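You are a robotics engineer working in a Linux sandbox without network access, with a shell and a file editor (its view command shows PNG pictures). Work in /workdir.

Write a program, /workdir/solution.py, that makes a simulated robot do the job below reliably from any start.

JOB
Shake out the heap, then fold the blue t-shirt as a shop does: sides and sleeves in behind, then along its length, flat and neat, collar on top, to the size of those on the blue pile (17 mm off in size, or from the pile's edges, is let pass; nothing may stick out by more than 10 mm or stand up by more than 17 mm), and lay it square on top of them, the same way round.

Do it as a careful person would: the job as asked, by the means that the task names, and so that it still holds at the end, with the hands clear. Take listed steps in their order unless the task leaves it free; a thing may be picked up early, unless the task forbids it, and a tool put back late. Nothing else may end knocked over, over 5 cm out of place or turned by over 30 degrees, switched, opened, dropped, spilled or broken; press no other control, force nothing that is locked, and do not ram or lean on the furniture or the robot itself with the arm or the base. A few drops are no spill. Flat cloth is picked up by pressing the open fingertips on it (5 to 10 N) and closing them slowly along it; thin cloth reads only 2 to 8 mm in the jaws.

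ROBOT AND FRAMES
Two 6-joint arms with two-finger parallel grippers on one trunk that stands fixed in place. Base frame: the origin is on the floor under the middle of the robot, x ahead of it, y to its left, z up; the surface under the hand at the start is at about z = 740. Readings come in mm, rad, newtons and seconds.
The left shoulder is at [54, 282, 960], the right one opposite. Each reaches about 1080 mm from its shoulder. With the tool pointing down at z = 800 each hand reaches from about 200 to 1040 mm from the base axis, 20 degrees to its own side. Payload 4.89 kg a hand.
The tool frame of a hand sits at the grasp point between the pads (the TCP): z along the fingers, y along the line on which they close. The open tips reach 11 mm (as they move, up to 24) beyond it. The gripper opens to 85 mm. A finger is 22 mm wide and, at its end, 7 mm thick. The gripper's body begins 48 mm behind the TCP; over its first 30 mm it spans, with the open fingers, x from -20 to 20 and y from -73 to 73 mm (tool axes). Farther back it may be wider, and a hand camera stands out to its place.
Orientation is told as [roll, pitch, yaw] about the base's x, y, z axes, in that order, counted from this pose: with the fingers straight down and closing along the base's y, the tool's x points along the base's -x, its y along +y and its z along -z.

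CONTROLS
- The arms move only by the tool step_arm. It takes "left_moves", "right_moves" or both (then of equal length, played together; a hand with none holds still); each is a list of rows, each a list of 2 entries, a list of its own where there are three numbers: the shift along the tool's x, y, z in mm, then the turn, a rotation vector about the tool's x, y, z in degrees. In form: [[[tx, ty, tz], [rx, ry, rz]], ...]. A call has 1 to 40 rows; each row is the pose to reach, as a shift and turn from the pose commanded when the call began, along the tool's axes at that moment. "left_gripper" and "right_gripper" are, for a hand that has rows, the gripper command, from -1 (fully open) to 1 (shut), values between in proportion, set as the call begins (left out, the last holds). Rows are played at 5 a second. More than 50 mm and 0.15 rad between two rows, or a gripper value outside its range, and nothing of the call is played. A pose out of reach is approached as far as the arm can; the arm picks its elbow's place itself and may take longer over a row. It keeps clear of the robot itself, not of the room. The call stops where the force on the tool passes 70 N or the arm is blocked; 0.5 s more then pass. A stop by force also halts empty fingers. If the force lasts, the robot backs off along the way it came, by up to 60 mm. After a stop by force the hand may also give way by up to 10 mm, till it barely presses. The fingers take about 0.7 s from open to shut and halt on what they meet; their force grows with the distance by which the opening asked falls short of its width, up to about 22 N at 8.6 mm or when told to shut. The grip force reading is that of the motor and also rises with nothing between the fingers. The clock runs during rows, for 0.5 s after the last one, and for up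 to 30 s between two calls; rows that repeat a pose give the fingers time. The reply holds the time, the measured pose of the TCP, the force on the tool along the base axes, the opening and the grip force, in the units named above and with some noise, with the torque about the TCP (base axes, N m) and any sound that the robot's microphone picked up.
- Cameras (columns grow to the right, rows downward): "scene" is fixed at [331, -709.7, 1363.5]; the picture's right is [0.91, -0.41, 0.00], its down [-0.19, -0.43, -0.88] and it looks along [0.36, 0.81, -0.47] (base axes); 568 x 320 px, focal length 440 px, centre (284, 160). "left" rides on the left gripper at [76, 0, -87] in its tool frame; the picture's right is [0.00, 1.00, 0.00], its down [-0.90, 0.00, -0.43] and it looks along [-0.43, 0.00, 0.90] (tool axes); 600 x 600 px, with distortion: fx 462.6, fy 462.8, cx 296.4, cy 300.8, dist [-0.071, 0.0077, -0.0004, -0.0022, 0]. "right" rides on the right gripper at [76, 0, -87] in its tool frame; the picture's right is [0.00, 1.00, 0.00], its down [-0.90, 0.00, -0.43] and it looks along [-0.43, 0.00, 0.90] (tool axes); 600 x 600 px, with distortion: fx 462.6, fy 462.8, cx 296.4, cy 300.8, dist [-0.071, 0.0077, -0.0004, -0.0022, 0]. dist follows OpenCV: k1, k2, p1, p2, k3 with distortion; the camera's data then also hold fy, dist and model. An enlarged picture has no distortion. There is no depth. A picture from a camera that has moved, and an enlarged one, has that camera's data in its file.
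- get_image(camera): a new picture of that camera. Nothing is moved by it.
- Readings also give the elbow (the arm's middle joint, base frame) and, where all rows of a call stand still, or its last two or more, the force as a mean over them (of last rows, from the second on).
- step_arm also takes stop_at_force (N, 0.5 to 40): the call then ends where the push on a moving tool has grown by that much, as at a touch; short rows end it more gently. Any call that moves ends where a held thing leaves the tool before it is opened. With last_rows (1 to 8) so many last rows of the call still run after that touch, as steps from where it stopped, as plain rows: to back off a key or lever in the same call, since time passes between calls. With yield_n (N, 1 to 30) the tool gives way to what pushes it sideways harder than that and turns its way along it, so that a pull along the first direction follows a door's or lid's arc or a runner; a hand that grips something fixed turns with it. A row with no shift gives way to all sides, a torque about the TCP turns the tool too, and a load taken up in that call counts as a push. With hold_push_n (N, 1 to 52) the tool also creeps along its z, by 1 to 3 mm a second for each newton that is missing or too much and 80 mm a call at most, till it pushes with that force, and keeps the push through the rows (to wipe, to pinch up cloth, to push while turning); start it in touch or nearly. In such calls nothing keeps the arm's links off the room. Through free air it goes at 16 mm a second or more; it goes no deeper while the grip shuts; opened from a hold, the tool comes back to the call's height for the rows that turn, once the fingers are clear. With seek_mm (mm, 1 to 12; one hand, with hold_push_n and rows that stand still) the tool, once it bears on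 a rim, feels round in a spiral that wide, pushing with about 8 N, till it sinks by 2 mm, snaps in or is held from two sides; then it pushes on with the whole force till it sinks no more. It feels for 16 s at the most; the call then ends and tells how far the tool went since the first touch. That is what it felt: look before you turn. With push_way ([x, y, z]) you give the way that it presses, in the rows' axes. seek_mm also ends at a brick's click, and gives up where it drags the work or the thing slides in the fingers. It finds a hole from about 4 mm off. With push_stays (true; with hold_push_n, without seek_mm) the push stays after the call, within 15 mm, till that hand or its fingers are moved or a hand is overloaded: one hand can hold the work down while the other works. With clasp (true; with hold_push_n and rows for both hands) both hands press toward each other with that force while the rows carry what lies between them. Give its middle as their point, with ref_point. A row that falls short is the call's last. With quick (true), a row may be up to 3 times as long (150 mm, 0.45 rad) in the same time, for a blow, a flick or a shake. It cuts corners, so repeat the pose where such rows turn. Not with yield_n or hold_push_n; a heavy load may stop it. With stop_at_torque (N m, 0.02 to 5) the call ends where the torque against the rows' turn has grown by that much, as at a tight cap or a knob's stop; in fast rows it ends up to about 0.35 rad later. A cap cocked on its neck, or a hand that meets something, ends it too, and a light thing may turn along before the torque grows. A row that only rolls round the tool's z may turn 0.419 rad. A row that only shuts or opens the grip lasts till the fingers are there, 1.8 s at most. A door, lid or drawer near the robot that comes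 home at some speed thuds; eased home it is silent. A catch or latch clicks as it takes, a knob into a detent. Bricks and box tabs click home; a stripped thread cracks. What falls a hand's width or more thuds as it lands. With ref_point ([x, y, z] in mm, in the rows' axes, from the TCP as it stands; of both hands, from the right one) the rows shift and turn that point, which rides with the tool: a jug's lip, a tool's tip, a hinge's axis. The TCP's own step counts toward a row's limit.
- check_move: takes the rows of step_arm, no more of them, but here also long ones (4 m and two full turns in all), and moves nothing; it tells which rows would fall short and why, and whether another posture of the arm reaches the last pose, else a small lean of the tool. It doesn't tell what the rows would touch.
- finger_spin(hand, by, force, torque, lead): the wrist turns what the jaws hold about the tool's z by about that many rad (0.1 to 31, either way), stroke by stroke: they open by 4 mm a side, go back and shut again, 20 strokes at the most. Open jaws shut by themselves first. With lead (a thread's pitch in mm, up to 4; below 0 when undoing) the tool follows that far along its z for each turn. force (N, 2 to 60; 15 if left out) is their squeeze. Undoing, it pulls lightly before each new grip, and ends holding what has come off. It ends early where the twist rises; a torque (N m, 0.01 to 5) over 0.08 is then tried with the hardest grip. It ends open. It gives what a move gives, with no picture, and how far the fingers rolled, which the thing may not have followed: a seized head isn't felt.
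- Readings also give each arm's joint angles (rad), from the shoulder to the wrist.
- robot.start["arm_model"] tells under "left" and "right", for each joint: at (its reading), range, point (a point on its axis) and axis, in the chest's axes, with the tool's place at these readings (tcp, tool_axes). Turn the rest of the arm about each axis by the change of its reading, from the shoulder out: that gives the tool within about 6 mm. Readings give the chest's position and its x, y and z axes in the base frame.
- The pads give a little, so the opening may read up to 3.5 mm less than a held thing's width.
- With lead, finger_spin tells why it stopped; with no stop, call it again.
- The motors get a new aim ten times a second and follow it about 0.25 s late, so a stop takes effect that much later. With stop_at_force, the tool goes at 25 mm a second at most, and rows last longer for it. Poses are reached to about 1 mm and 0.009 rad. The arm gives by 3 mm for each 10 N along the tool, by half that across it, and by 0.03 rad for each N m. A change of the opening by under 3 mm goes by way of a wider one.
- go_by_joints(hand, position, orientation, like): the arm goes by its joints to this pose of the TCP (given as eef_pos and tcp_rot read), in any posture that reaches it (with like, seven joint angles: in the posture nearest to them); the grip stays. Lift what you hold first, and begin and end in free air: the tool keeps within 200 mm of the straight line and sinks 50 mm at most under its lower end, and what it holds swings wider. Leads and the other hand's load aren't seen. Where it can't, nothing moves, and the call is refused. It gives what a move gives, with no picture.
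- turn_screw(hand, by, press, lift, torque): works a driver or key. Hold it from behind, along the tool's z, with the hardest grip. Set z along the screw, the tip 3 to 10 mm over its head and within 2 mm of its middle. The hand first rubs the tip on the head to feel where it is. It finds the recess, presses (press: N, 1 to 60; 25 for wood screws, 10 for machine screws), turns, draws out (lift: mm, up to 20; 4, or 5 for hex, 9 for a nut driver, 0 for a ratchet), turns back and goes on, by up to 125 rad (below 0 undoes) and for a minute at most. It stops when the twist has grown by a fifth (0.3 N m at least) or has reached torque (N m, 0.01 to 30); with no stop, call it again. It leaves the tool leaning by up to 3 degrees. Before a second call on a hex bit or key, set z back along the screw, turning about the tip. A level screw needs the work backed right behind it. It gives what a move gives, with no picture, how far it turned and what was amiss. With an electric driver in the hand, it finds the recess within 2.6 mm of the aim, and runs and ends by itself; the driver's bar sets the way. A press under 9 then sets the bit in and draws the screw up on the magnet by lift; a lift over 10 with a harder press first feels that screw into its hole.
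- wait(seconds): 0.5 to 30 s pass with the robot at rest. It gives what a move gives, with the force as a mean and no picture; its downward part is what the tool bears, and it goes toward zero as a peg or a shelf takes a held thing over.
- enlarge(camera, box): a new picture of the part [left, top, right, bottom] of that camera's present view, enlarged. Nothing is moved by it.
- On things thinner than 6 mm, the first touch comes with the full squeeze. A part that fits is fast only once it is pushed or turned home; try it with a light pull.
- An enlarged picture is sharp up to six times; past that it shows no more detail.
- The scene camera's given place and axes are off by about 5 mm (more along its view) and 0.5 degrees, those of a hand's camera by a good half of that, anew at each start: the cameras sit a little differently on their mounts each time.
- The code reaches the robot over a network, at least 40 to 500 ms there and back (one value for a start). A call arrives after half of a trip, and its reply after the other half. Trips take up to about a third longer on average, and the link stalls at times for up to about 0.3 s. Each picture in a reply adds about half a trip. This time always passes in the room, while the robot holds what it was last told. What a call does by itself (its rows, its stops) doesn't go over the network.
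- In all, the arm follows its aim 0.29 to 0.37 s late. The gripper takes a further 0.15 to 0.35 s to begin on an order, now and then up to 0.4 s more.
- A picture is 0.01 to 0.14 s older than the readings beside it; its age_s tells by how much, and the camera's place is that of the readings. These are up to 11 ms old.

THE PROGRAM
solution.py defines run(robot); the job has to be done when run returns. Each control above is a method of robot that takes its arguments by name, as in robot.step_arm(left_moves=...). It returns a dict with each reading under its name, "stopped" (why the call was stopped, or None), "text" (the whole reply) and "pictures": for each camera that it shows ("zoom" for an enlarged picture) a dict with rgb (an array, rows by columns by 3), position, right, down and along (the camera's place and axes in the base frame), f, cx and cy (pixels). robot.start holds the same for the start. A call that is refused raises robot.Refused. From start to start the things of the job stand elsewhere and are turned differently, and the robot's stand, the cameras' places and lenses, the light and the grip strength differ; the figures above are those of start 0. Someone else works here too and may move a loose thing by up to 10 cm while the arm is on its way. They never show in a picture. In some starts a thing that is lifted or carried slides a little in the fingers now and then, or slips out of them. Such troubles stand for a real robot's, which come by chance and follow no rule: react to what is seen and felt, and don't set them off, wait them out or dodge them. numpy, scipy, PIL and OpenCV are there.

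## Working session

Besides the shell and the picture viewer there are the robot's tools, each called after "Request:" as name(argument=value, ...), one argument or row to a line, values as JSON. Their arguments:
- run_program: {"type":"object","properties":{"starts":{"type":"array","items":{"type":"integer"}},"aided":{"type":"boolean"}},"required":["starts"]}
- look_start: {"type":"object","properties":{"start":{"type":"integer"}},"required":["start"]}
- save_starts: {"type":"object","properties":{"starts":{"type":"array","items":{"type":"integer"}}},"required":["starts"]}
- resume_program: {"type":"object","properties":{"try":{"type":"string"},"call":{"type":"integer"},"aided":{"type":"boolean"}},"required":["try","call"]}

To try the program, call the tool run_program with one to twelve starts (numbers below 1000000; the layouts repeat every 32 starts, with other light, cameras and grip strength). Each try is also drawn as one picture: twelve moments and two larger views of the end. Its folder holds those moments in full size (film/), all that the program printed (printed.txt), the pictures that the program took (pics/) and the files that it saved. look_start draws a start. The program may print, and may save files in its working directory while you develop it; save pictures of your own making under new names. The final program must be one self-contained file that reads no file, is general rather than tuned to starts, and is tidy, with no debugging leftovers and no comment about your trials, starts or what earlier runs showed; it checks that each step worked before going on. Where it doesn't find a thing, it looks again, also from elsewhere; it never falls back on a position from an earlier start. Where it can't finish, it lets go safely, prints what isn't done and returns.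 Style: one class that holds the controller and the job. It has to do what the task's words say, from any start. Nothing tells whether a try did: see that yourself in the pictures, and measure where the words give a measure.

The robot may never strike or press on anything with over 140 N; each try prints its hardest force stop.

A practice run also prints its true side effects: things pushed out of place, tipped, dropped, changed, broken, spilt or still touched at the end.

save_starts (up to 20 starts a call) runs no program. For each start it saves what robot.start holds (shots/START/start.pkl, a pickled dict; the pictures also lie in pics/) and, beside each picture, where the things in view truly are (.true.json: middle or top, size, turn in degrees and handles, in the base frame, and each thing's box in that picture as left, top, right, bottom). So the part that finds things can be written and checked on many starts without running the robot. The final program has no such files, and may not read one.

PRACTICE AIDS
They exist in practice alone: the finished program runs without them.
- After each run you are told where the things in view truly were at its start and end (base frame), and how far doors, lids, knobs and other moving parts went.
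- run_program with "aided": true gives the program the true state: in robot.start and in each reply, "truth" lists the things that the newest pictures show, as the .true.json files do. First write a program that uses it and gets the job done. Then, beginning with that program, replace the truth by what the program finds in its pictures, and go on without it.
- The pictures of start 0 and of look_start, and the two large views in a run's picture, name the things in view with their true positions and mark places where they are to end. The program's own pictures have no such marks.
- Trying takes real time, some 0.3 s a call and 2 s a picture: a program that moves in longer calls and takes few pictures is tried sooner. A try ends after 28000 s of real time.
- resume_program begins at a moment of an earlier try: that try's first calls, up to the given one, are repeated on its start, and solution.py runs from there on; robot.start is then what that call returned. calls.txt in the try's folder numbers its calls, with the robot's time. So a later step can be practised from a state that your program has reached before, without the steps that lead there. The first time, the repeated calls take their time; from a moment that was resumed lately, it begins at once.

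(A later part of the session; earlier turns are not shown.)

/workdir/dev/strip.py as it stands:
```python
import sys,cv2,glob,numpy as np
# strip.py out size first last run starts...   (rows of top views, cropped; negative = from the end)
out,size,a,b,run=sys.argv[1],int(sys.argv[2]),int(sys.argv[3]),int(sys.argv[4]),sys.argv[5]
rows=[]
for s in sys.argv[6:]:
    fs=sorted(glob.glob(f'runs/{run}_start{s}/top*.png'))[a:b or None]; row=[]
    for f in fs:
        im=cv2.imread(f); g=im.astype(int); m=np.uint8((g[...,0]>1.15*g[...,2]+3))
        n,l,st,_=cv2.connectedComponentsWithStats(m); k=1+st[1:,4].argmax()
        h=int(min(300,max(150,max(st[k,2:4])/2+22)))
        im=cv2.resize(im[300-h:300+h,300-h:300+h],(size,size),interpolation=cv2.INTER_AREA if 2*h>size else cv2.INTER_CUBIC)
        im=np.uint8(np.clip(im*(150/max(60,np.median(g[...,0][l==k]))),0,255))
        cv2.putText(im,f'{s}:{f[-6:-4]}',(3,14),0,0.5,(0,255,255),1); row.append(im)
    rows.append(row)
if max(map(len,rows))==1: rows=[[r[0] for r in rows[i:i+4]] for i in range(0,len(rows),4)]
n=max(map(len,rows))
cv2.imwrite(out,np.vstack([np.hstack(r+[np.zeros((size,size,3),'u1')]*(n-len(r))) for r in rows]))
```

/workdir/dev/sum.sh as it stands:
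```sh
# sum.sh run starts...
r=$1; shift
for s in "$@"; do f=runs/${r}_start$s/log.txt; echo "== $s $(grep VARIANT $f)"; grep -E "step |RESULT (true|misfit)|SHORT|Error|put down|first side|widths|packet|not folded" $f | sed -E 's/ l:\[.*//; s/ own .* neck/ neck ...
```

Request:
run_program(
  starts=[160,161,164,165,166,167,168,169,170,173,174,175],
  aided=true,
)

```text
start 160: the program ran to its end; ended at 415 s after 195 calls; force stops 0; side effects: none; picture: runs/027_start160/film.png
truly, at the start (base frame, mm): blue t-shirt middle [725.0, -27.0, 768.0], its own corners (two of the hem, then the upper outer ends) [[663.0, -6.0, 742.0], [687.0, -94.0, 742.0], [716.0, -123.0, 741.0], [686.0, 58.0, 741.0]], the middle of its top edge [824.0, -53.0, 742.0], 20% lying open; three-legged press stand middle [588.0, 325.0, 787.0], turned -90.0 degrees; leaflet middle [833.0, 325.0, 873.0], turned -90.0 degrees; steel piston middle [659.0, 180.0, 755.0], turned 90.0 degrees; brass press cap middle [574.0, 175.0, 757.0], turned 90.0 degrees; red tea towel middle [809.0, -341.0, 760.0], its own corners [[735.0, -352.0, 741.0], [830.0, -455.0, 741.0], [864.0, -275.0, 767.0], [818.0, -196.0, 741.0]], 19% lying open; press crank middle [484.0, 176.0, 765.0], turned -90.0 degrees; threaded spindle middle [394.0, 200.0, 796.0], turned 90.0 degrees; wide-holed die middle [394.0, 279.0, 763.0], turned 90.0 degrees; wooden die board middle [394.0, 325.0, 758.0], turned -90.0 degrees; folded blue t-shirt middle [406.0, -86.0, 771.0], turned -83.0 degrees; yellow napkin middle [803.0, -626.0, 760.0], its own corners [[786.0, -558.0, 741.0], [846.0, -655.0, 741.0], [844.0, -715.0, 741.0], [718.0, -603.0, 741.0]], 23% lying open; folded blue t-shirt middle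 [418.0, -76.0, 750.0], turned -85.0 degrees
truly, at the end (base frame, mm): blue t-shirt middle [458.0, -419.0, 757.0], its own corners (two of the hem, then the upper outer ends) [[466.0, -635.0, 749.0], [492.0, -379.0, 787.0], [525.0, -313.0, 745.0], [411.0, -369.0, 761.0]], the middle of its top edge [467.0, -287.0, 762.0], 28% lying open

start 161: the program ran to its end; ended at 362 s after 164 calls; force stops 0; side effects: none; picture: runs/027_start161/film.png
truly, at the start (base frame, mm): blue t-shirt middle [741.0, 10.0, 768.0], its own corners (two of the hem, then the upper outer ends) [[677.0, 25.0, 742.0], [710.0, -61.0, 742.0], [741.0, -87.0, 741.0], [693.0, 90.0, 741.0]], the middle of its top edge [841.0, -6.0, 742.0], 20% lying open; red tea towel middle [809.0, -292.0, 760.0], its own corners [[735.0, -302.0, 741.0], [830.0, -405.0, 741.0], [864.0, -225.0, 767.0], [818.0, -146.0, 741.0]], 19% lying open; threaded spindle middle [394.0, 250.0, 796.0], turned 90.0 degrees; press crank middle [484.0, 226.0, 765.0], turned -90.0 degrees; brass press cap middle [574.0, 225.0, 757.0], turned 90.0 degrees; three-legged press stand middle [588.0, 375.0, 787.0], turned -90.0 degrees; wide-holed die middle [394.0, 329.0, 763.0], turned 90.0 degrees; steel piston middle [659.0, 230.0, 755.0], turned 90.0 degrees; wooden die board middle [394.0, 375.0, 758.0], turned -90.0 degrees; fine-holed die middle [394.0, 411.0, 763.0], turned 90.0 degrees; brass thumb nut middle [474.0, 435.0, 747.0], turned 90.0 degrees; folded blue t-shirt middle [411.0, -70.0, 771.0], turned -94.0 degrees; yellow napkin middle [802.0, -577.0, 760.0], its own corners [[786.0, -508.0, 741.0], [845.0, -605.0, 741.0], [843.0, -666.0, 741.0], [718.0, -553.0, 741.0]],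 23% lying open; star die middle [394.0, 493.0, 763.0], turned 90.0 degrees; folded blue t-shirt middle [421.0, -71.0, 750.0], turned -97.0 degrees; rice dough roll middle [509.0, 530.0, 771.0], turned 90.0 degrees
truly, at the end (base frame, mm): blue t-shirt middle [396.0, -63.0, 795.0], its own corners (two of the hem, then the upper outer ends) [[489.0, -22.0, 786.0], [467.0, -105.0, 784.0], [437.0, -27.0, 795.0], [416.0, -103.0, 798.0]], the middle of its top edge [518.0, -74.0, 783.0], 28% lying open; fine-holed die middle [394.0, 411.0, 763.0], turned 90.0 degrees; wide-holed die middle [394.0, 329.0, 763.0], turned 90.0 degrees; wooden die board middle [394.0, 375.0, 758.0], turned -90.0 degrees; threaded spindle middle [394.0, 250.0, 796.0], turned 90.0 degrees

start 164: the program ran to its end; ended at 364 s after 167 calls; force stops 0; side effects: none; picture: runs/027_start164/film.png
truly, at the start (base frame, mm): blue t-shirt middle [748.0, -40.0, 768.0], its own corners (two of the hem, then the upper outer ends) [[683.0, -41.0, 742.0], [735.0, -116.0, 742.0], [772.0, -134.0, 741.0], [683.0, 27.0, 741.0]], the middle of its top edge [850.0, -31.0, 742.0], 21% lying open; brass press cap middle [574.0, 175.0, 757.0], turned 90.0 degrees; threaded spindle middle [394.0, 200.0, 796.0], turned 90.0 degrees; press crank middle [484.0, 176.0, 765.0], turned -90.0 degrees; three-legged press stand middle [588.0, 325.0, 787.0], turned -90.0 degrees; steel piston middle [659.0, 180.0, 755.0], turned 90.0 degrees; wide-holed die middle [394.0, 279.0, 763.0], turned 90.0 degrees; folded blue t-shirt middle [407.0, -61.0, 771.0], turned -92.0 degrees; wooden die board middle [394.0, 325.0, 758.0], turned -90.0 degrees; folded blue t-shirt middle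 [417.0, -61.0, 750.0], turned -95.0 degrees; fine-holed die middle [394.0, 361.0, 763.0], turned 90.0 degrees; brass thumb nut middle [474.0, 385.0, 747.0], turned 90.0 degrees; leaflet middle [833.0, 325.0, 873.0], turned -90.0 degrees; rice dough roll middle [509.0, 480.0, 771.0], turned 90.0 degrees; star die middle [394.0, 443.0, 763.0], turned 90.0 degrees
truly, at the end (base frame, mm): blue t-shirt middle [397.0, -60.0, 794.0], its own corners (two of the hem, then the upper outer ends) [[489.0, -44.0, 786.0], [468.0, -96.0, 787.0], [432.0, -25.0, 794.0], [439.0, -104.0, 791.0]], the middle of its top edge [520.0, -60.0, 784.0], 28% lying open; tiffin fork middle [456.0, 618.0, 811.0], turned -90.0 degrees; rice dough roll middle [509.0, 480.0, 771.0], turned 90.0 degrees; star die middle [394.0, 443.0, 763.0], turned 90.0 degrees; wooden cutlery block middle [424.0, 620.0, 758.0], turned -90.0 degrees; fine-holed die middle [394.0, 361.0, 763.0], turned 90.0 degrees; small steel saucer middle [509.0, 480.0, 745.0], turned 90.0 degrees; brass thumb nut middle [474.0, 385.0, 747.0], turned 90.0 degrees; three-legged press stand middle [588.0, 325.0, 787.0], turned -90.0 degrees

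start 165: the program ran to its end; ended at 503 s after 257 calls; force stops 0; side effects: none; picture: runs/027_start165/film.png
truly, at the start (base frame, mm): blue t-shirt middle [705.0, 296.0, 768.0], its own corners (two of the hem, then the upper outer ends) [[640.0, 302.0, 742.0], [685.0, 222.0, 742.0], [720.0, 201.0, 741.0], [646.0, 369.0, 741.0]], the middle of its top edge [807.0, 295.0, 742.0], 20% lying open; threaded spindle middle [394.0, 550.0, 796.0], turned 90.0 degrees; press crank middle [484.0, 526.0, 765.0], turned -90.0 degrees; brass press cap middle [574.0, 525.0, 757.0], turned 90.0 degrees; three-legged press stand middle [588.0, 675.0, 787.0], turned -90.0 degrees; wide-holed die middle [394.0, 629.0, 763.0], turned 90.0 degrees; steel piston middle [659.0, 530.0, 755.0], turned 90.0 degrees; red tea towel middle [809.0, 8.0, 760.0], its own corners [[735.0, -2.0, 741.0], [830.0, -105.0, 741.0], [864.0, 75.0, 767.0], [818.0, 154.0, 741.0]], 19% lying open; folded blue t-shirt middle [424.0, 197.0, 771.0], turned -73.0 degrees; wooden die board middle [394.0, 675.0, 758.0], turned -90.0 degrees; fine-holed die middle [394.0, 711.0, 763.0], turned 90.0 degrees; folded blue t-shirt middle [433.0, 208.0, 750.0], turned -75.0 degrees; brass thumb nut middle [474.0, 735.0, 747.0], turned 90.0 degrees; yellow napkin middle [802.0, -277.0, 760.0], its own corners [[786.0, -208.0, 741.0], [845.0, -305.0, 741.0], [843.0, -366.0, 741.0], [718.0, -253.0, 741.0]], 23% lying open; leaflet middle [833.0, 675.0, 873.0], turned -90.0 degrees
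truly, at the end (base frame, mm): blue t-shirt middle [406.0, -139.0, 754.0], its own corners (two of the hem, then the upper outer ends) [[287.0, -163.0, 750.0], [455.0, -3.0, 742.0], [533.0, -310.0, 741.0], [370.0, -173.0, 753.0]], the middle of its top edge [302.0, -218.0, 745.0], 44% lying open; threaded spindle middle [394.0, 550.0, 796.0], turned 90.0 degrees; press crank middle [484.0, 526.0, 765.0], turned -90.0 degrees; white sock middle [432.0, -581.0, 748.0], its own corners (two of the hem, then the upper outer ends) [[345.0, -679.0, 751.0], [481.0, -616.0, 749.0], [491.0, -457.0, 750.0], [440.0, -457.0, 751.0]], the middle of its top edge [417.0, -592.0, 748.0], 100% lying open; wide-holed die middle [394.0, 629.0, 763.0], turned 90.0 degrees; cream laundry tray middle [479.0, -572.0, 757.0], turned -90.0 degrees; brass press cap middle [574.0, 525.0, 757.0], turned 90.0 degrees; white sock middle [557.0, -581.0, 748.0], its own corners (two of the hem, then the upper outer ends) [[470.0, -678.0, 751.0], [607.0, -615.0, 749.0], [616.0, -457.0, 749.0], [565.0, -457.0, 751.0]], the middle of its top edge [543.0, -592.0, 748.0], 100% lying open

start 166: the program ran to its end; ended at 415 s after 190 calls; force stops 0; side effects: none; picture: runs/027_start166/film.png
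truly, at the start (base frame, mm): blue t-shirt middle [707.0, 97.0, 768.0], its own corners (two of the hem, then the upper outer ends) [[644.0, 115.0, 742.0], [673.0, 28.0, 742.0], [704.0, 1.0, 741.0], [663.0, 179.0, 741.0]], the middle of its top edge [807.0, 77.0, 742.0], 20% lying open; steel piston middle [609.0, 330.0, 755.0], turned 90.0 degrees; brass press cap middle [524.0, 325.0, 757.0], turned 90.0 degrees; leaflet middle [783.0, 475.0, 873.0], turned -90.0 degrees; three-legged press stand middle [538.0, 475.0, 787.0], turned -90.0 degrees; press crank middle [434.0, 326.0, 765.0], turned -90.0 degrees; folded blue t-shirt middle [363.0, 32.0, 771.0], turned -89.0 degrees; red tea towel middle [759.0, -192.0, 760.0], its own corners [[685.0, -202.0, 741.0], [780.0, -305.0, 741.0], [814.0, -125.0, 767.0], [768.0, -46.0, 741.0]], 19% lying open; threaded spindle middle [344.0, 350.0, 796.0], turned 90.0 degrees; folded blue t-shirt middle [373.0, 36.0, 750.0], turned -92.0 degrees
truly, at the end (base frame, mm): blue t-shirt middle [506.0, -325.0, 747.0], its own corners (two of the hem, then the upper outer ends) [[419.0, -380.0, 758.0], [575.0, -541.0, 754.0], [308.0, -418.0, 752.0], [590.0, -80.0, 755.0]], the middle of its top edge [416.0, -181.0, 742.0], 61% lying open; threaded spindle middle [344.0, 350.0, 796.0], turned 90.0 degrees; wooden die board middle [344.0, 475.0, 758.0], turned -90.0 degrees; press crank middle [434.0, 326.0, 765.0], turned -90.0 degrees

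start 167: the program ran to its end; ended at 361 s after 166 calls; force stops 0; side effects: none; picture: runs/027_start167/film.png
truly, at the start (base frame, mm): blue t-shirt middle [678.0, 44.0, 768.0], its own corners (two of the hem, then the upper outer ends) [[615.0, 62.0, 742.0], [644.0, -25.0, 742.0], [674.0, -52.0, 741.0], [634.0, 126.0, 741.0]], the middle of its top edge [778.0, 24.0, 742.0], 20% lying open; steel piston middle [609.0, 280.0, 755.0], turned 90.0 degrees; three-legged press stand middle [538.0, 425.0, 787.0], turned -90.0 degrees; brass press cap middle [524.0, 275.0, 757.0], turned 90.0 degrees; leaflet middle [783.0, 425.0, 873.0], turned -90.0 degrees; press crank middle [434.0, 276.0, 765.0], turned -90.0 degrees; threaded spindle middle [344.0, 300.0, 796.0], turned 90.0 degrees; folded blue t-shirt middle [377.0, -8.0, 771.0], turned -80.0 degrees; red tea towel middle [759.0, -242.0, 760.0], its own corners [[685.0, -252.0, 741.0], [780.0, -355.0, 741.0], [814.0, -175.0, 767.0], [768.0, -96.0, 741.0]], 19% lying open; folded blue t-shirt middle [388.0, 4.0, 750.0], turned -83.0 degrees; wooden die board middle [344.0, 425.0, 758.0], turned -90.0 degrees
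truly, at the end (base frame, mm): blue t-shirt middle [369.0, -11.0, 793.0], its own corners (two of the hem, then the upper outer ends) [[461.0, 27.0, 787.0], [457.0, -21.0, 789.0], [382.0, 18.0, 797.0], [405.0, -66.0, 798.0]], the middle of its top edge [483.0, 11.0, 783.0], 27% lying open; threaded spindle middle [344.0, 300.0, 796.0], turned 90.0 degrees; wooden die board middle [344.0, 425.0, 758.0], turned -90.0 degrees

start 168: the program ran to its end; ended at 416 s after 197 calls; force stops 0; side effects: none; picture: runs/027_start168/film.png
truly, at the start (base frame, mm): blue t-shirt middle [740.0, 27.0, 768.0], its own corners (two of the hem, then the upper outer ends) [[677.0, 45.0, 742.0], [706.0, -42.0, 742.0], [736.0, -69.0, 741.0], [696.0, 109.0, 741.0]], the middle of its top edge [840.0, 7.0, 742.0], 20% lying open; threaded spindle middle [444.0, 250.0, 796.0], turned 90.0 degrees; press crank middle [534.0, 226.0, 765.0], turned -90.0 degrees; brass press cap middle [624.0, 225.0, 757.0], turned 90.0 degrees; wide-holed die middle [444.0, 329.0, 763.0], turned 90.0 degrees; three-legged press stand middle [638.0, 375.0, 787.0], turned -90.0 degrees; steel piston middle [709.0, 230.0, 755.0], turned 90.0 degrees; folded blue t-shirt middle [467.0, -58.0, 771.0], turned -97.0 degrees; wooden die board middle [444.0, 375.0, 758.0], turned -90.0 degrees; folded blue t-shirt middle [477.0, -62.0, 750.0], turned -100.0 degrees; fine-holed die middle [444.0, 411.0, 763.0], turned 90.0 degrees; brass thumb nut middle [524.0, 435.0, 747.0], turned 90.0 degrees
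truly, at the end (base frame, mm): blue t-shirt middle [536.0, -407.0, 749.0], its own corners (two of the hem, then the upper outer ends) [[723.0, -245.0, 754.0], [751.0, -451.0, 744.0], [521.0, -453.0, 748.0], [488.0, -319.0, 741.0]], the middle of its top edge [344.0, -450.0, 742.0], 67% lying open; tiffin fork middle [506.0, 668.0, 811.0], turned -90.0 degrees; star die middle [444.0, 493.0, 763.0], turned 90.0 degrees; fine-holed die middle [444.0, 411.0, 763.0], turned 90.0 degrees; rice dough roll middle [559.0, 530.0, 771.0], turned 90.0 degrees; brass thumb nut middle [524.0, 435.0, 747.0], turned 90.0 degrees; wide-holed die middle [444.0, 329.0, 763.0], turned 90.0 degrees; wooden die board middle [444.0, 375.0, 758.0], turned -90.0 degrees; threaded spindle middle [444.0, 250.0, 796.0], turned 90.0 degrees; small steel saucer middle [559.0, 530.0, 745.0], turned 90.0 degrees; wooden cutlery block middle [474.0, 670.0, 758.0], turned -90.0 degrees; three-legged press stand middle [638.0, 375.0, 787.0], turned -90.0 degrees

start 169: the program ran to its end; ended at 424 s after 221 calls; force stops 0; side effects: none; picture: runs/027_start169/film.png
truly, at the start (base frame, mm): blue t-shirt middle [711.0, 397.0, 768.0], its own corners (two of the hem, then the upper outer ends) [[652.0, 425.0, 742.0], [665.0, 334.0, 742.0], [690.0, 302.0, 741.0], [682.0, 485.0, 741.0]], the middle of its top edge [806.0, 360.0, 742.0], 20% lying open; threaded spindle middle [394.0, 650.0, 796.0], turned 90.0 degrees; press crank middle [484.0, 626.0, 765.0], turned -90.0 degrees; brass press cap middle [574.0, 625.0, 757.0], turned 90.0 degrees; folded blue t-shirt middle [419.0, 328.0, 771.0], turned -80.0 degrees; folded blue t-shirt middle [430.0,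 340.0, 750.0], turned -83.0 degrees; wide-holed die middle [394.0, 729.0, 763.0], turned 90.0 degrees; steel piston middle [659.0, 630.0, 755.0], turned 90.0 degrees; three-legged press stand middle [588.0, 775.0, 787.0], turned -90.0 degrees; wooden die board middle [394.0, 775.0, 758.0], turned -90.0 degrees; fine-holed die middle [394.0, 811.0, 763.0], turned 90.0 degrees; brass thumb nut middle [474.0, 835.0, 747.0], turned 90.0 degrees
truly, at the end (base frame, mm): blue t-shirt middle [395.0, -60.0, 748.0], its own corners (two of the hem, then the upper outer ends) [[524.0, 146.0, 742.0], [605.0, -148.0, 741.0], [427.0, -276.0, 741.0], [278.0, 142.0, 746.0]], the middle of its top edge [356.0, -89.0, 742.0], 69% lying open; threaded spindle middle [394.0, 650.0, 796.0], turned 90.0 degrees; white sock middle [432.0, -481.0, 748.0], its own corners (two of the hem, then the upper outer ends) [[345.0, -579.0, 751.0], [481.0, -516.0, 749.0], [491.0, -357.0, 750.0], [440.0, -357.0, 751.0]], the middle of its top edge [417.0, -492.0, 748.0], 100% lying open; cream laundry tray middle [479.0, -472.0, 757.0], turned -90.0 degrees; press crank middle [484.0, 626.0, 765.0], turned -90.0 degrees; folded blue t-shirt middle [422.0, 332.0, 771.0], turned -82.0 degrees; white sock middle [557.0, -481.0, 748.0], its own corners (two of the hem, then the upper outer ends) [[470.0, -578.0, 751.0], [607.0, -515.0, 749.0], [616.0, -357.0, 749.0], [565.0, -357.0, 751.0]], the middle of its top edge [543.0, -492.0, 748.0], 100% lying open; folded blue t-shirt middle [430.0, 340.0, 750.0], turned -83.0 degrees

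start 170: the program ran to its end; ended at 510 s after 255 calls; force stops 0; side effects: none; picture: runs/027_start170/film.png
truly, at the start (base frame, mm): blue t-shirt middle [668.0, 106.0, 768.0], its own corners (two of the hem, then the upper outer ends) [[603.0, 114.0, 742.0], [644.0, 32.0, 742.0], [678.0, 10.0, 741.0], [612.0, 180.0, 741.0]], the middle of its top edge [769.0, 101.0, 742.0], 20% lying open; steel piston middle [609.0, 330.0, 755.0], turned 90.0 degrees; brass press cap middle [524.0, 325.0, 757.0], turned 90.0 degrees; three-legged press stand middle [538.0, 475.0, 787.0], turned -90.0 degrees; leaflet middle [783.0, 475.0, 873.0], turned -90.0 degrees; red tea towel middle [759.0, -192.0, 760.0], its own corners [[685.0, -202.0, 741.0], [780.0, -305.0, 741.0], [814.0, -125.0, 767.0], [768.0, -46.0, 741.0]], 19% lying open; folded blue t-shirt middle [370.0, 79.0, 771.0], turned -87.0 degrees
truly, at the end (base frame, mm): blue t-shirt middle [430.0, -282.0, 749.0], its own corners (two of the hem, then the upper outer ends) [[595.0, -142.0, 742.0], [650.0, -318.0, 742.0], [391.0, -406.0, 750.0], [331.0, -179.0, 741.0]], the middle of its top edge [257.0, -329.0, 750.0], 76% lying open; wooden die board middle [344.0, 475.0, 758.0], turned -90.0 degrees; press crank middle [434.0, 326.0, 765.0], turned -90.0 degrees

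start 173: the program ran to its end; ended at 407 s after 177 calls; force stops 2, the hardest at 86 N; side effects: none; picture: runs/027_start173/film.png
truly, at the start (base frame, mm): blue t-shirt middle [687.0, -16.0, 768.0], its own corners (two of the hem, then the upper outer ends) [[623.0, -2.0, 742.0], [656.0, -88.0, 742.0], [688.0, -113.0, 741.0], [638.0, 63.0, 741.0]], the middle of its top edge [788.0, -31.0, 742.0], 21% lying open; steel piston middle [609.0, 230.0, 755.0], turned 90.0 degrees; leaflet middle [783.0, 375.0, 873.0], turned -90.0 degrees; brass press cap middle [524.0, 225.0, 757.0], turned 90.0 degrees; three-legged press stand middle [538.0, 375.0, 787.0], turned -90.0 degrees; folded blue t-shirt middle [378.0, -34.0, 771.0], turned -91.0 degrees; folded blue t-shirt middle [388.0, -32.0, 750.0], turned -93.0 degrees; red tea towel middle [759.0, -292.0, 760.0], its own corners [[685.0, -302.0, 741.0], [780.0, -405.0, 741.0], [814.0, -225.0, 767.0], [768.0, -146.0, 741.0]], 19% lying open
truly, at the end (base frame, mm): blue t-shirt middle [507.0, -395.0, 746.0], its own corners (two of the hem, then the upper outer ends) [[428.0, -371.0, 754.0], [614.0, -150.0, 750.0], [340.0, -254.0, 743.0], [545.0, -542.0, 745.0]], the middle of its top edge [384.0, -511.0, 742.0], 57% lying open

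start 174: the program ran to its end; ended at 424 s after 220 calls; force stops 0; side effects: none; picture: runs/027_start174/film.png
truly, at the start (base frame, mm): blue t-shirt middle [755.0, 112.0, 768.0], its own corners (two of the hem, then the upper outer ends) [[693.0, 132.0, 742.0], [718.0, 44.0, 742.0], [748.0, 16.0, 741.0], [714.0, 196.0, 741.0]], the middle of its top edge [854.0, 89.0, 742.0], 21% lying open; three-legged press stand middle [638.0, 475.0, 787.0], turned -90.0 degrees; leaflet middle [883.0, 475.0, 873.0], turned -90.0 degrees; folded blue t-shirt middle [474.0, 84.0, 771.0], turned -104.0 degrees; brass press cap middle [624.0, 325.0, 757.0], turned 90.0 degrees; steel piston middle [709.0, 330.0, 755.0], turned 90.0 degrees; folded blue t-shirt middle [484.0, 84.0, 750.0], turned -107.0 degrees; press crank middle [534.0, 326.0, 765.0], turned -90.0 degrees; brass thumb nut middle [524.0, 535.0, 747.0], turned 90.0 degrees; rice dough roll middle [559.0, 630.0, 771.0], turned 90.0 degrees; small steel saucer middle [559.0, 630.0, 745.0], turned 90.0 degrees; red tea towel middle [859.0, -192.0, 760.0], its own corners [[785.0, -202.0, 741.0], [880.0, -305.0, 741.0], [914.0, -125.0, 767.0], [868.0, -46.0, 741.0]], 19% lying open
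truly, at the end (base frame, mm): blue t-shirt middle [593.0, -314.0, 745.0], its own corners (two of the hem, then the upper outer ends) [[404.0, -155.0, 748.0], [395.0, -464.0, 742.0], [673.0, -557.0, 750.0], [669.0, -77.0, 754.0]], the middle of its top edge [586.0, -320.0, 747.0], 71% lying open

start 175: the program ran to its end; ended at 427 s after 180 calls; force stops 0; side effects: none; picture: runs/027_start175/film.png
truly, at the start (base frame, mm): blue t-shirt middle [733.0, 114.0, 768.0], its own corners (two of the hem, then the upper outer ends) [[669.0, 130.0, 742.0], [701.0, 43.0, 742.0], [732.0, 17.0, 741.0], [686.0, 195.0, 741.0]], the middle of its top edge [833.0, 97.0, 742.0], 20% lying open; three-legged press stand middle [588.0, 475.0, 787.0], turned -90.0 degrees; steel piston middle [659.0, 330.0, 755.0], turned 90.0 degrees; brass press cap middle [574.0, 325.0, 757.0], turned 90.0 degrees; leaflet middle [833.0, 475.0, 873.0], turned -90.0 degrees; press crank middle [484.0, 326.0, 765.0], turned -90.0 degrees; folded blue t-shirt middle [436.0, -43.0, 771.0], turned -89.0 degrees; folded blue t-shirt middle [446.0, -39.0, 750.0], turned -92.0 degrees; small steel saucer middle [509.0, 630.0, 745.0], turned 90.0 degrees; red tea towel middle [809.0, -191.0, 760.0], its own corners [[735.0, -202.0, 741.0], [830.0, -305.0, 741.0], [864.0, -125.0, 767.0], [818.0, -46.0, 741.0]], 19% lying open
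truly, at the end (base frame, mm): blue t-shirt middle [425.0, -26.0, 795.0], its own corners (two of the hem, then the upper outer ends) [[522.0, 0.0, 791.0], [495.0, -55.0, 783.0], [454.0, -11.0, 797.0], [429.0, -74.0, 802.0]], the middle of its top edge [549.0, -38.0, 783.0], 27% lying open
```

```bash
cd /workdir; sed -i 's/cut -c1-170 | tr/cut -c1-150 | sed -E "s\/ corners .* neck\/ neck\/" | tr/' dev/sum.sh; bash dev/sum.sh 027 160 161 164 165 166 167 168 169 170 173 174 175
```

```text
== 160 
 60s c25 tips; 96s c42 hem; 132s c58 shoulders; 171s c74 shoulders; 206s c90 hem; 239s c106 sleeves; 276s c123 shoulders; first side [84.5 82.6] 2.0; widths [ 68.3 -30.1] 169.0; 366s c170 again;[384s r3917 c179] put down; 401s c186 one tip;
== 161 
 56s c22 tips; 93s c38 hem; 127s c54 sleeves; 165s c70 shoulders; first side [81.9 93.1] 4.9; widths [171.2 179.6] 4.9; packet 214.8 214.8 217.5 width 184.6 1.0 0.8; RESULT true top 38.0 neck [101, -1]; RESULT true top 34.0 neck [106, 0]; RESULT misfit [-2.0 0.1] 1.8 6.5 6.8;
== 164 
 59s c24 tips; 95s c40 hem; 120s c53 sleeves; 158s c69 shoulders; first side [ 87.6 100.0] 4.9; widths [163.4 184.7] 5.6; packet 218.0 218.0 218.7 width 187.1 1.3 0.8; RESULT true top 33.0 neck [112, 5]; RESULT true top 30.0 neck [113, 5]; RESULT misfit [10.0 2. ] -0.6 10.9 6.4;
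== 165 
 58s c25 tips; 97s c43 hem; 128s c58 sleeves; 163s c74 shoulders; first side [74.8 98.3] 4.2; widths [161.4 184.8] 4.5; packet 212.6 212.6 219.2 width 187.9 2.9 0.9; RESULT true top 34.0 neck [100, -1]; RESULT true top 34.0 neck [104, -2]; RESULT misfit [ 1.5 -7.1 ] -0.4 15.7 10.4; RESULT true top 34.0 neck [100, -6]; RESULT true top 34.0 neck [101, -7]; RESULT misfit [ 4.9 -3.7] -1.8 17.5 6.3; RESULT true top 31.0 neck [98, 0]; RESULT true top 31.0 neck [99, -1]; RESULT misfit [ 0.1 10.5] -0.8 21.9 7.5; 488s c248 again;
== 166 
 61s c24 tips; 98s c41 hem; 122s c54 sleeves; 159s c70 shoulders; first side [78.1 86.0] 4.6; widths [148.8 313.8] 79.6; SHORT c 115 stopped in row 1 (left hand): the held thing left the tool; the commanded pose is now the measured one ; 259s c120 again; 300s c139 cuffs; 347s c159 tips; 398s c181 tips;
== 167 
 64s c24 tips; 103s c41 hem; 129s c54 sleeves; 164s c70 shoulders; first side [88.4 99.5] 5.6; widths [168.5 185.9] 5.7; packet 214.1 214.1 216.4 width 187.8 1.9 0.9; RESULT true top 35.0 neck [103, -3]; RESULT true top 33.0 neck [106, -1]; RESULT misfit [ 3.6 -2.4] -2.3 5.2 3.3;
== 168 
 56s c25 tips; 90s c42 hem; 114s c55 sleeves; 157s c73 shoulders; 192s c91 sleeves; 242s c111 shoulders; 278s c129 hem; 313s c146 shoulders; first side [ 82.6 113.9 ] 3.1; 399s c188 again;
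== 169 
 55s c25 tips; 84s c41 hem; 105s c54 sleeves; 137s c71 shoulders; first side [74.9 97.8] 5.8; widths [169.7 194.5] 5.7; packet 214.9 214.9 214.9 width 192.0 2.4 0.9; RESULT true top 35.0 neck [101, -4]; RESULT true top 34.0 neck [107, -6]; RESULT misfit [ 1.6 -3.1] -1.2 12.8 13.2; 333s c174 again; 380s c196 cuffs; 412s c212 shoulders;
== 170 
 56s c25 tips; 90s c42 hem; 120s c57 sleeves; 161s c75 shoulders; first side [91.7 94.1] 6.7; widths [173.9 187.9] 5.8; packet 222.7 230.3 222.7 width 190.9 1.2 0.9; RESULT true top 34.0 neck [119, -7]; RESULT true top 31.0 neck [121, -5]; RESULT misfit [13.6 -0.5] -3.9 13.6 5.7; RESULT true top 38.0 neck [105, -4]; RESULT true top 38.0 neck [108, -4]; RESULT misfit [3.4 0.3] -1.7 14.5 7.5; RESULT true top 34.0 neck [100, -8]; RESULT true top 33.0 neck [104, -7]; RESULT misfit [-4.0 -4.0] -3.2 19.3 9.3; 494s c246 again;
== 173 
 62s c25 tips; 101s c41 hem; SHORT c 42 stopped in row 10 (right hand): the force on the tool passed its limit at 85 N (the readings are from after the stop); the commanded po; SHORT c 43 stopped in row 4 (right hand): the force on the tool passed its limit at 86 N (the readings are from after the stop); the commanded pos; 157s c66 tips; 209s c87 tips; 260s c109 tips;[278s r3421 c118] put down; 293s c125 one tip; 343s c147 tips; 392s c168 tips;
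== 174 
 56s c24 tips; 86s c40 hem; 106s c53 sleeves; 138s c69 shoulders; first side [85.5 95.0] 6.9; widths [175.7 190.3] 6.1; packet 213.1 213.1 213.6 width 191.3 3.7 0.9; RESULT true top 39.0 neck [105, -14]; RESULT true top 34.0 neck [111, -17]; RESULT misfit [ 1.8 -6.3] -4.5 11.7 14.4; 333s c172 again; 372s c191 cuffs; 410s c211 tips;
== 175 
 66s c24 tips; 105s c41 hem; 133s c54 sleeves; 174s c70 shoulders; 216s c86 shoulders; first side [ 86.2 104.7] 11.0; widths [162.0 183.9] 10.4; packet 207.7 207.7 211.6 width 185.9 2.9 0.8; RESULT true top 43.0 neck [99, -4]; RESULT true top 38.0 neck [108, -5]; RESULT misfit [-0.2 -2.8] -2.9 6.8 3.2;
```

```bash
cd /workdir; python3 dev/strip.py view/m.png 150 1 14 027 160 165 166 168 169 170 173 174
```

```text
(no output)
```

View /workdir/view/m.png

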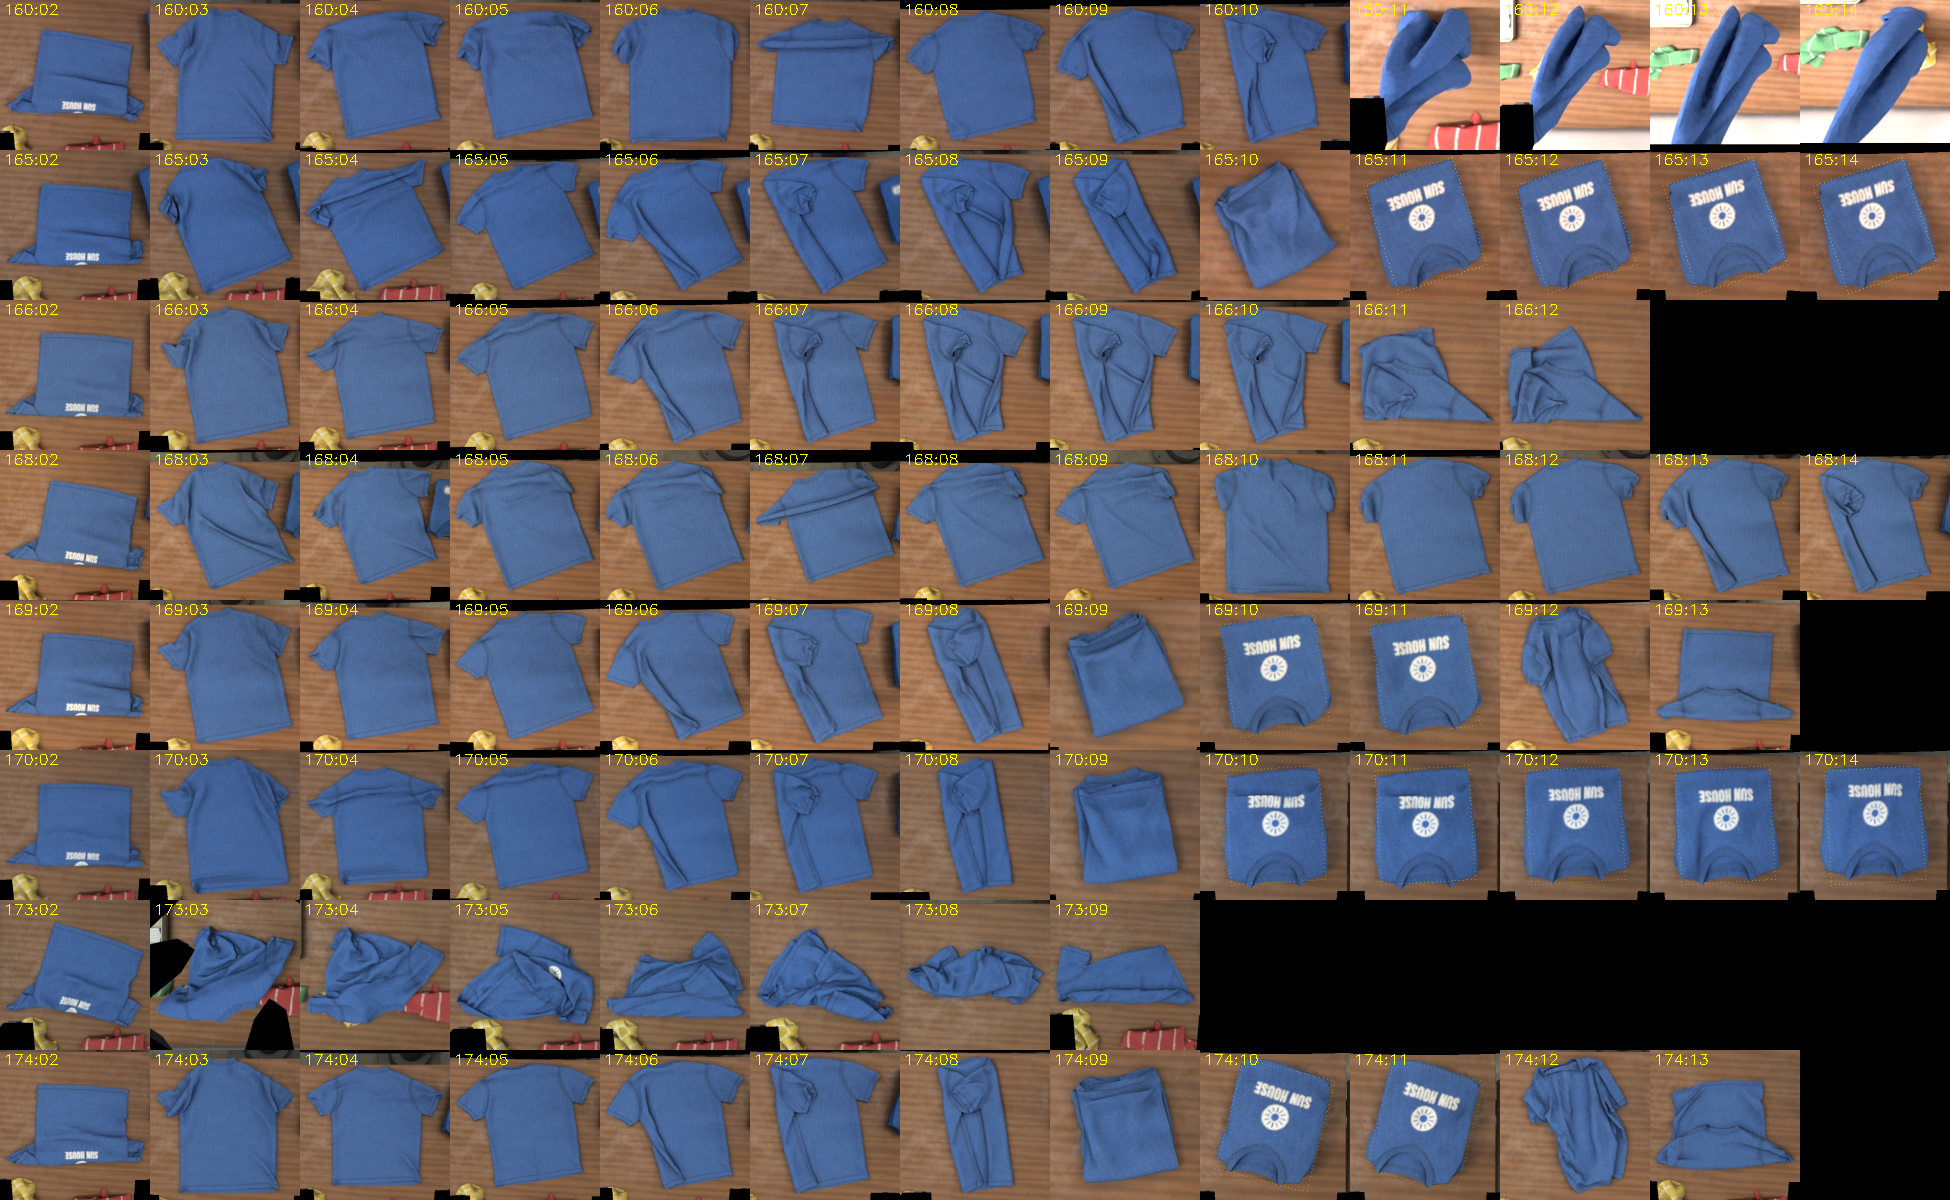

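```bash
cd /workdir; f(){ sed -E 's/ r[0-9]+ c/ c/; s/\.[0-9]+\]/]/g' | cut -c1-200; }; echo 160; grep -A14 "first side" runs/027_start160/log.txt | f | grep -v truth; echo 173; sed -n '/view 2 /,/view 4 /p' runs/027_start173/log.txt | f; echo 166;  grep -A22 "first side" runs/027_start166/log.txt | f | grep -v truth
```

```text
160
    first side [84.5 82] 2.06
    profile [82. 85. 84. 84. 85. 85. 86. 84. 82. 81.] [-152. -155. -158. -159. -159. -159. -204. -236. -228. -168.]
    changed right 0.0 0.0
[343s c156] slid l:[428, 497, 398] L0.00 F[0.8, -0.1, 1] w30.6 g0.1 r:[636, -262, 1] L0.01 F[0.8, 1.8, 3] w30.8 g0.1
[345s c157] pinched l:[428, 497, 398] L0.00 F[0.4, 0.0, -0] w30.6 g0.1 r:[636, -262, 2] L0.01 F[0.1, -0.4, 5] w1.1 g40.2
[347s c158] over l:[428, 497, 398] L0.00 F[1.0, 0.1, -0] w30.6 g0.1 r:[659, -363, 12] L0.00 F[-1.4, -0.2, 0] w0.3 g35.8
    view 11 c 162 origin [338.0, -776]
    view 12 c 164 origin [490.0, -857]
    view 13 c 166 origin [545.0, -961]
    changed right 0.0 0.54
    view 14 c 170 origin [588.0, -1040]
173
    view 2 c 27 origin [203.0, -746]
    truth top 25.0 open 0.66 c [546.0, -426.0, 746] own [[429, -206, 742], [328, -515, 742], [615, -666, 742], [607, -229, 741]] neck [509.0, -452.0, 742]
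    fit 0.24 1.0
    hem at (145, -145)
    changed left 0.0 0.01
    changed right 0.02 0.0
[77s c33] pinched l:[425, -231, 2] L0.01 F[0.9, -0.7, 6] w2.4 g31.6 r:[330, -502, 4] L0.24 F[-0.4, -1.3, 6] w1.8 g31.9
[83s c35] taut 317 l:[293, -225, 486] L0.04 F[0.0, -1.7, 0] w2.4 g31.2 r:[311, -539, 486] L0.00 F[-0.4, 1.0, -0] w1.8 g32.2
[97s c39] laid l:[624, -203, 7] L0.00 F[1.1, -5.8, 0] w2.4 g32.0 r:[648, -511, 8] L0.00 F[-1.5, 6.1, 2] w2.1 g31.8
[101s c41] step hem l:[626, -203, 113] L0.00 F[0.2, -1.4, 0] w36.3 g0.1 r:[647, -513, 116] L0.00 F[0.6, 1.3, -0] w35.6 g0.0
    SHORT c 42 stopped in row 10 (right hand): the force on the tool passed its limit at 85 N (the readings are from after the stop); the commanded pose is now the measured one 
    SHORT c 43 stopped in row 4 (right hand): the force on the tool passed its limit at 86 N (the readings are from after the stop); the commanded pose is now the measured one 
    view 3 c 44 origin [378.0, -830]
    truth top 103.0 open 0.51 c [644.0, -524.0, 769] own [[571, -643, 746], [541, -623, 750], [568, -291, 772], [785, -718, 793]] neck [750.0, -463.0, 836]
    view 4 c 46 origin [359.0, -798]
166
    first side [78.18 86] 4.62
    profile [77. 79. 80. 81. 84. 85. 86. 86. 85. 82.] [-158. -162. -162. -163. -163. -161. -205. -233. -230. -172.]
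    changed right 0.0 0.01
[221s c101] slid l:[430, 500, 400] L0.00 F[-0.4, -0.1, -0] w30.3 g0.0 r:[589, -115, 1] L0.00 F[-0.9, 0.5, 3] w29.9 g0.1
[223s c102] pinched l:[429, 500, 400] L0.00 F[-0.4, 0.1, -0] w30.3 g0.1 r:[589, -116, 2] L0.01 F[0.0, 0.2, 8] w2.5 g37.0
[225s c103] over l:[430, 500, 400] L0.00 F[-0.6, -0.6, -0] w30.3 g0.1 r:[613, -218, 11] L0.00 F[0.0, 0.2, 1] w2.5 g37.1
    view 8 c 107 origin [145.0, -559]
    view 9 c 109 origin [145.0, -558]
    profile [78. 81. 82. 83. 86. 86. 87. 86. 84. 79.] [ -85.  -89.  -99. -113. -127. -184. -217. -241. -198. -136.]
    widths [148.87 313] 79.6
    shoulders [403.89  66.   398.11 -66.  ]
    changed left 0.0 0.02
    changed right 0.0 0.02
    SHORT c 115 stopped in row 1 (left hand): the held thing left the tool; the commanded pose is now the measured one 
[250s c115] pinched l:[241, -289, 5] L0.55 F[-0.4, 0.9, 5] w0.1 g29.5 r:[274, -416, 9] L0.66 F[-0.4, -0.9, 1] w2.9 g36.5
[255s c118] pinched l:[244, -288, 4] L0.55 F[0.6, 0.5, 6] w0.1 g26.8 r:[274, -416, 9] L0.66 F[0.0, -0.2, 0] w2.9 g36.8
[259s c120] step again l:[272, -277, 100] L0.76 F[-1.2, -0.2, -1] w36.1 g0.0 r:[282, -453, 105] L0.66 F[0.2, -0.1, 0] w36.4 g0.1
    view 10 c 122 origin [132.0, -565]
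    fit 0.39 0.71
    yoke 0.82 [433.35   5] -3.14
```

```bash
cd /workdir; for s in 161 164 165 167 169 170 174 175; do echo == $s; grep -E "RESULT (left|true)" runs/027_start$s/log.txt | sed -E 's/RESULT //; s/, /,/g; s/pile est/est/' | cut -c1-200; done; grep "] pat" runs/027_start161/log.txt | cut -c1-190
```

```text
== 161
    left [90,92,93,95,96,94,85] right [-91,-93,-93,-93,-93,-93,-87] near [-115,-119,-118,-115,-112] far [108,107,98,107,103]
    true top 38.0 corners [[-109,-86],[99,-81],[94,76],[-106,86]] own [[70,48],[53,-33],[17,39],[7,-39]] neck [101,-1] est [0,0] 0.4
    left [89,90,92,94,96,94,86] right [-91,-93,-93,-93,-92,-93,-88] near [-114,-119,-118,-115,-113] far [112,112,102,111,108]
    true top 34.0 corners [[-109,-87],[102,-80],[95,79],[-106,86]] own [[73,50],[58,-35],[22,40],[7,-38]] neck [106,0] est [0,0] 0.4
== 164
    left [92,93,94,96,97,96,93] right [-89,-91,-93,-94,-94,-93,-88] near [-114,-116,-114,-112,-110] far [110,121,110,113,118]
    true top 33.0 corners [[-107,-85],[102,-73],[97,86],[-105,80]] own [[80,20],[62,-33],[22,36],[34,-43]] neck [112,5] est [1,-3] -0.1
    left [92,94,94,96,97,96,93] right [-89,-90,-92,-94,-95,-94,-89] near [-114,-116,-114,-112,-109] far [114,123,112,115,120]
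    true top 30.0 corners [[-107,-85],[104,-75],[99,88],[-105,81]] own [[81,20],[62,-33],[24,37],[33,-42]] neck [113,5] est [1,-3] -0.1
== 165
    left [95,95,94,95,96,100,89] right [-90,-95,-100,-103,-107,-107,-105] near [-114,-116,-116,-115,-113] far [115,111,100,109,105]
    true top 34.0 corners [[-104,87],[-105,-84],[95,-100],[90,88]] own [[87,59],[90,-50],[24,31],[-3,-45]] neck [100,-1] est [0,-2] 1.1
    left [95,95,93,95,97,99,87] right [-89,-95,-99,-103,-107,-108,-104] near [-114,-116,-116,-115,-112] far [117,113,104,113,108]
    true top 34.0 corners [[-103,87],[-105,-84],[95,-100],[92,86]] own [[88,60],[91,-50],[26,33],[-3,-44]] neck [104,-2] est [0,-2] 1.1
    left [100,99,99,102,102,101,100] right [-89,-93,-99,-105,-109,-110,-108] near [-114,-114,-113,-111,-110] far [113,106,102,117,110]
    true top 34.0 corners [[-100,98],[-110,-77],[85,-104],[99,97]] own [[103,52],[94,-44],[31,34],[27,-24]] neck [100,-6] est [0,-2] 0.1
    left [100,99,99,102,103,100,98] right [-89,-93,-99,-104,-108,-110,-107] near [-115,-115,-113,-111,-110] far [114,107,103,117,109]
    true top 34.0 corners [[-100,98],[-110,-77],[85,-104],[98,98]] own [[103,53],[94,-44],[35,35],[26,-23]] neck [101,-7] est [0,-2] 0.1
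    left [100,100,105,112,114,113,106] right [-87,-90,-95,-100,-105,-109,-100] near [-114,-113,-111,-111,-111] far [111,108,99,111,108]
    true top 31.0 corners [[-102,97],[-109,-75],[93,-96],[102,96]] own [[106,45],[100,-30],[48,33],[37,-7]] neck [98,0] est [1,-2] 0.1
    left [101,101,106,112,114,113,105] right [-87,-90,-94,-99,-104,-108,-101] near [-114,-113,-111,-111,-112] far [112,109,99,111,108]
    true top 31.0 corners [[-103,98],[-109,-75],[92,-96],[101,98]] own [[107,46],[100,-30],[47,33],[36,-6]] neck [99,-1] est [1,-2] 0.1
== 167
    left [93,91,90,91,90,89,87] right [-92,-92,-95,-95,-94,-96,-95] near [-117,-118,-116,-114,-112] far [110,110,103,114,110]
    true top 35.0 corners [[-99,88],[-109,-88],[96,-81],[104,77]] own [[87,18],[74,-28],[7,23],[15,-65]] neck [103,-3] est [-1,0] -0.6
    left [92,90,89,90,89,89,87] right [-93,-92,-96,-96,-95,-95,-94] near [-116,-116,-115,-112,-110] far [113,117,105,116,112]
    true top 33.0 corners [[-98,87],[-107,-89],[101,-80],[104,78]] own [[87,18],[75,-28],[8,23],[16,-64]] neck [106,-1] est [-1,0] -0.6
== 169
    left [96,97,98,101,103,105,88] right [-96,-93,-97,-100,-101,-102,-98] near [-114,-114,-114,-114,-110] far [112,107,99,111,104]
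    true top 35.0 corners [[-98,91],[-110,-91],[90,-99],[80,101]] own [[89,68],[74,-35],[23,35],[31,-30]] neck [101,-4] est [0,-1] 0.4
    left [95,96,96,99,102,105,87] right [-96,-93,-97,-101,-102,-103,-100] near [-114,-114,-115,-114,-110] far [115,111,104,115,107]
    true top 34.0 corners [[-98,91],[-111,-91],[97,-95],[73,108]] own [[90,67],[76,-35],[25,35],[33,-30]] neck [107,-6] est [0,-1] 0.4
== 170
    left [93,96,96,100,103,101,99] right [-91,-95,-99,-101,-104,-105,-102] near [-105,-108,-110,-111,-110] far [123,116,114,125,115]
    true top 34.0 corners [[-105,90],[-101,-93],[102,-102],[103,103]] own [[66,44],[79,-84],[21,28],[53,-30]] neck [119,-7] est [5,2] 0.4
    left [93,96,96,99,102,101,100] right [-91,-95,-98,-100,-103,-104,-100] near [-105,-109,-111,-111,-111] far [125,118,115,126,116]
    true top 31.0 corners [[-106,90],[-101,-92],[103,-101],[104,103]] own [[69,43],[81,-83],[21,28],[54,-30]] neck [121,-5] est [5,2] 0.4
    left [97,97,98,101,104,104,102] right [-94,-96,-100,-102,-105,-106,-101] near [-114,-116,-115,-114,-111] far [111,109,101,112,102]
    true top 38.0 corners [[-108,89],[-110,-94],[94,-96],[91,105]] own [[65,44],[83,-84],[30,4],[39,-17]] neck [105,-4] est [5,2] 0.4
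    left [96,97,97,100,103,104,102] right [-94,-97,-98,-100,-104,-106,-99] near [-113,-114,-113,-112,-109] far [114,113,104,116,106]
    true top 38.0 corners [[-108,89],[-108,-94],[95,-93],[92,105]] own [[65,44],[84,-84],[32,3],[40,-17]] neck [108,-4] est [5,2] 0.4
    left [98,96,97,101,104,103,99] right [-95,-99,-103,-107,-113,-112,-101] near [-119,-119,-118,-117,-114] far [106,100,97,108,98]
    true top 34.0 corners [[-111,91],[-114,-93],[83,-103],[90,101]] own [[63,40],[75,-58],[22,1],[36,-8]] neck [100,-8] est [5,2] 0.4
    left [98,97,97,101,105,104,101] right [-95,-99,-102,-105,-111,-111,-101] near [-117,-118,-116,-115,-113] far [109,103,101,112,102]
    true top 33.0 corners [[-109,91],[-113,-93],[85,-102],[91,102]] own [[64,41],[78,-55],[23,0],[37,-8]] neck [104,-7] est [5,2] 0.4
== 174
    left [90,92,92,92,93,95,82] right [-97,-97,-97,-95,-96,-99,-100] near [-121,-123,-122,-119,-116] far [111,106,106,116,106]
    true top 39.0 corners [[-114,-91],[88,-102],[100,73],[-106,86]] own [[82,48],[61,-41],[-4,17],[14,-43]] neck [105,-14] est [-5,1] -0.1
    left [88,89,88,89,91,94,81] right [-97,-98,-98,-98,-101,-103,-102] near [-120,-122,-121,-118,-114] far [116,110,111,121,109]
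    true top 34.0 corners [[-113,-93],[92,-105],[102,72],[-105,85]] own [[83,48],[63,-45],[-7,10],[17,-44]] neck [111,-17] est [-5,1] -0.1
== 175
    left [87,88,89,89,85,87,80] right [-96,-96,-93,-90,-92,-93,-83] near [-116,-120,-119,-114,-109] far [107,102,97,106,99]
    true top 43.0 corners [[-107,-88],[97,-75],[75,82],[-105,82]] own [[68,33],[50,-25],[6,12],[-9,-53]] neck [99,-4] est [-3,-2] 0.3
    left [88,87,86,85,85,87,80] right [-95,-96,-94,-94,-96,-95,-89] near [-114,-119,-118,-114,-109] far [114,109,105,109,102]
    true top 38.0 corners [[-106,-89],[102,-76],[113,48],[-103,81]] own [[78,31],[56,-26],[11,14],[-9,-51]] neck [108,-5] est [-3,-2] 0.3
[321s r3312 c140] pat l:[429, 500, 399] L0.00 F[1.0, 0.7, -0.3] w85.4 g0.0 r:[459, -68, 38] L0.01 F[0.0, 0.0, 5.7] w84.9 g0.2
[326s r3356 c143] pat l:[429, 500, 399] L0.00 F[0.8, 0.7, 0.2] w85.4 g0.0 r:[434, -66, 39] L0.00 F[-1.1, -0.1, 4.2] w84.9 g0.3
[332s r3405 c146] pat l:[429, 500, 399] L0.00 F[0.2, -0.9, 0.1] w85.4 g0.0 r:[409, -65, 40] L0.00 F[-0.2, 0.7, 4.4] w85.8 g1.1
[337s r3449 c149] pat l:[429, 500, 399] L0.00 F[0.8, 0.8, -1.0] w85.4 g0.1 r:[446, -67, 51] L0.00 F[-0.9, -1.1, 4.1] w38.4 g0.6
[342s r3489 c152] pat l:[429, 501, 399] L0.00 F[0.2, 0.4, 0.7] w85.4 g0.0 r:[421, -65, 52] L0.00 F[-0.2, -0.7, 4.4] w38.4 g0.5
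```

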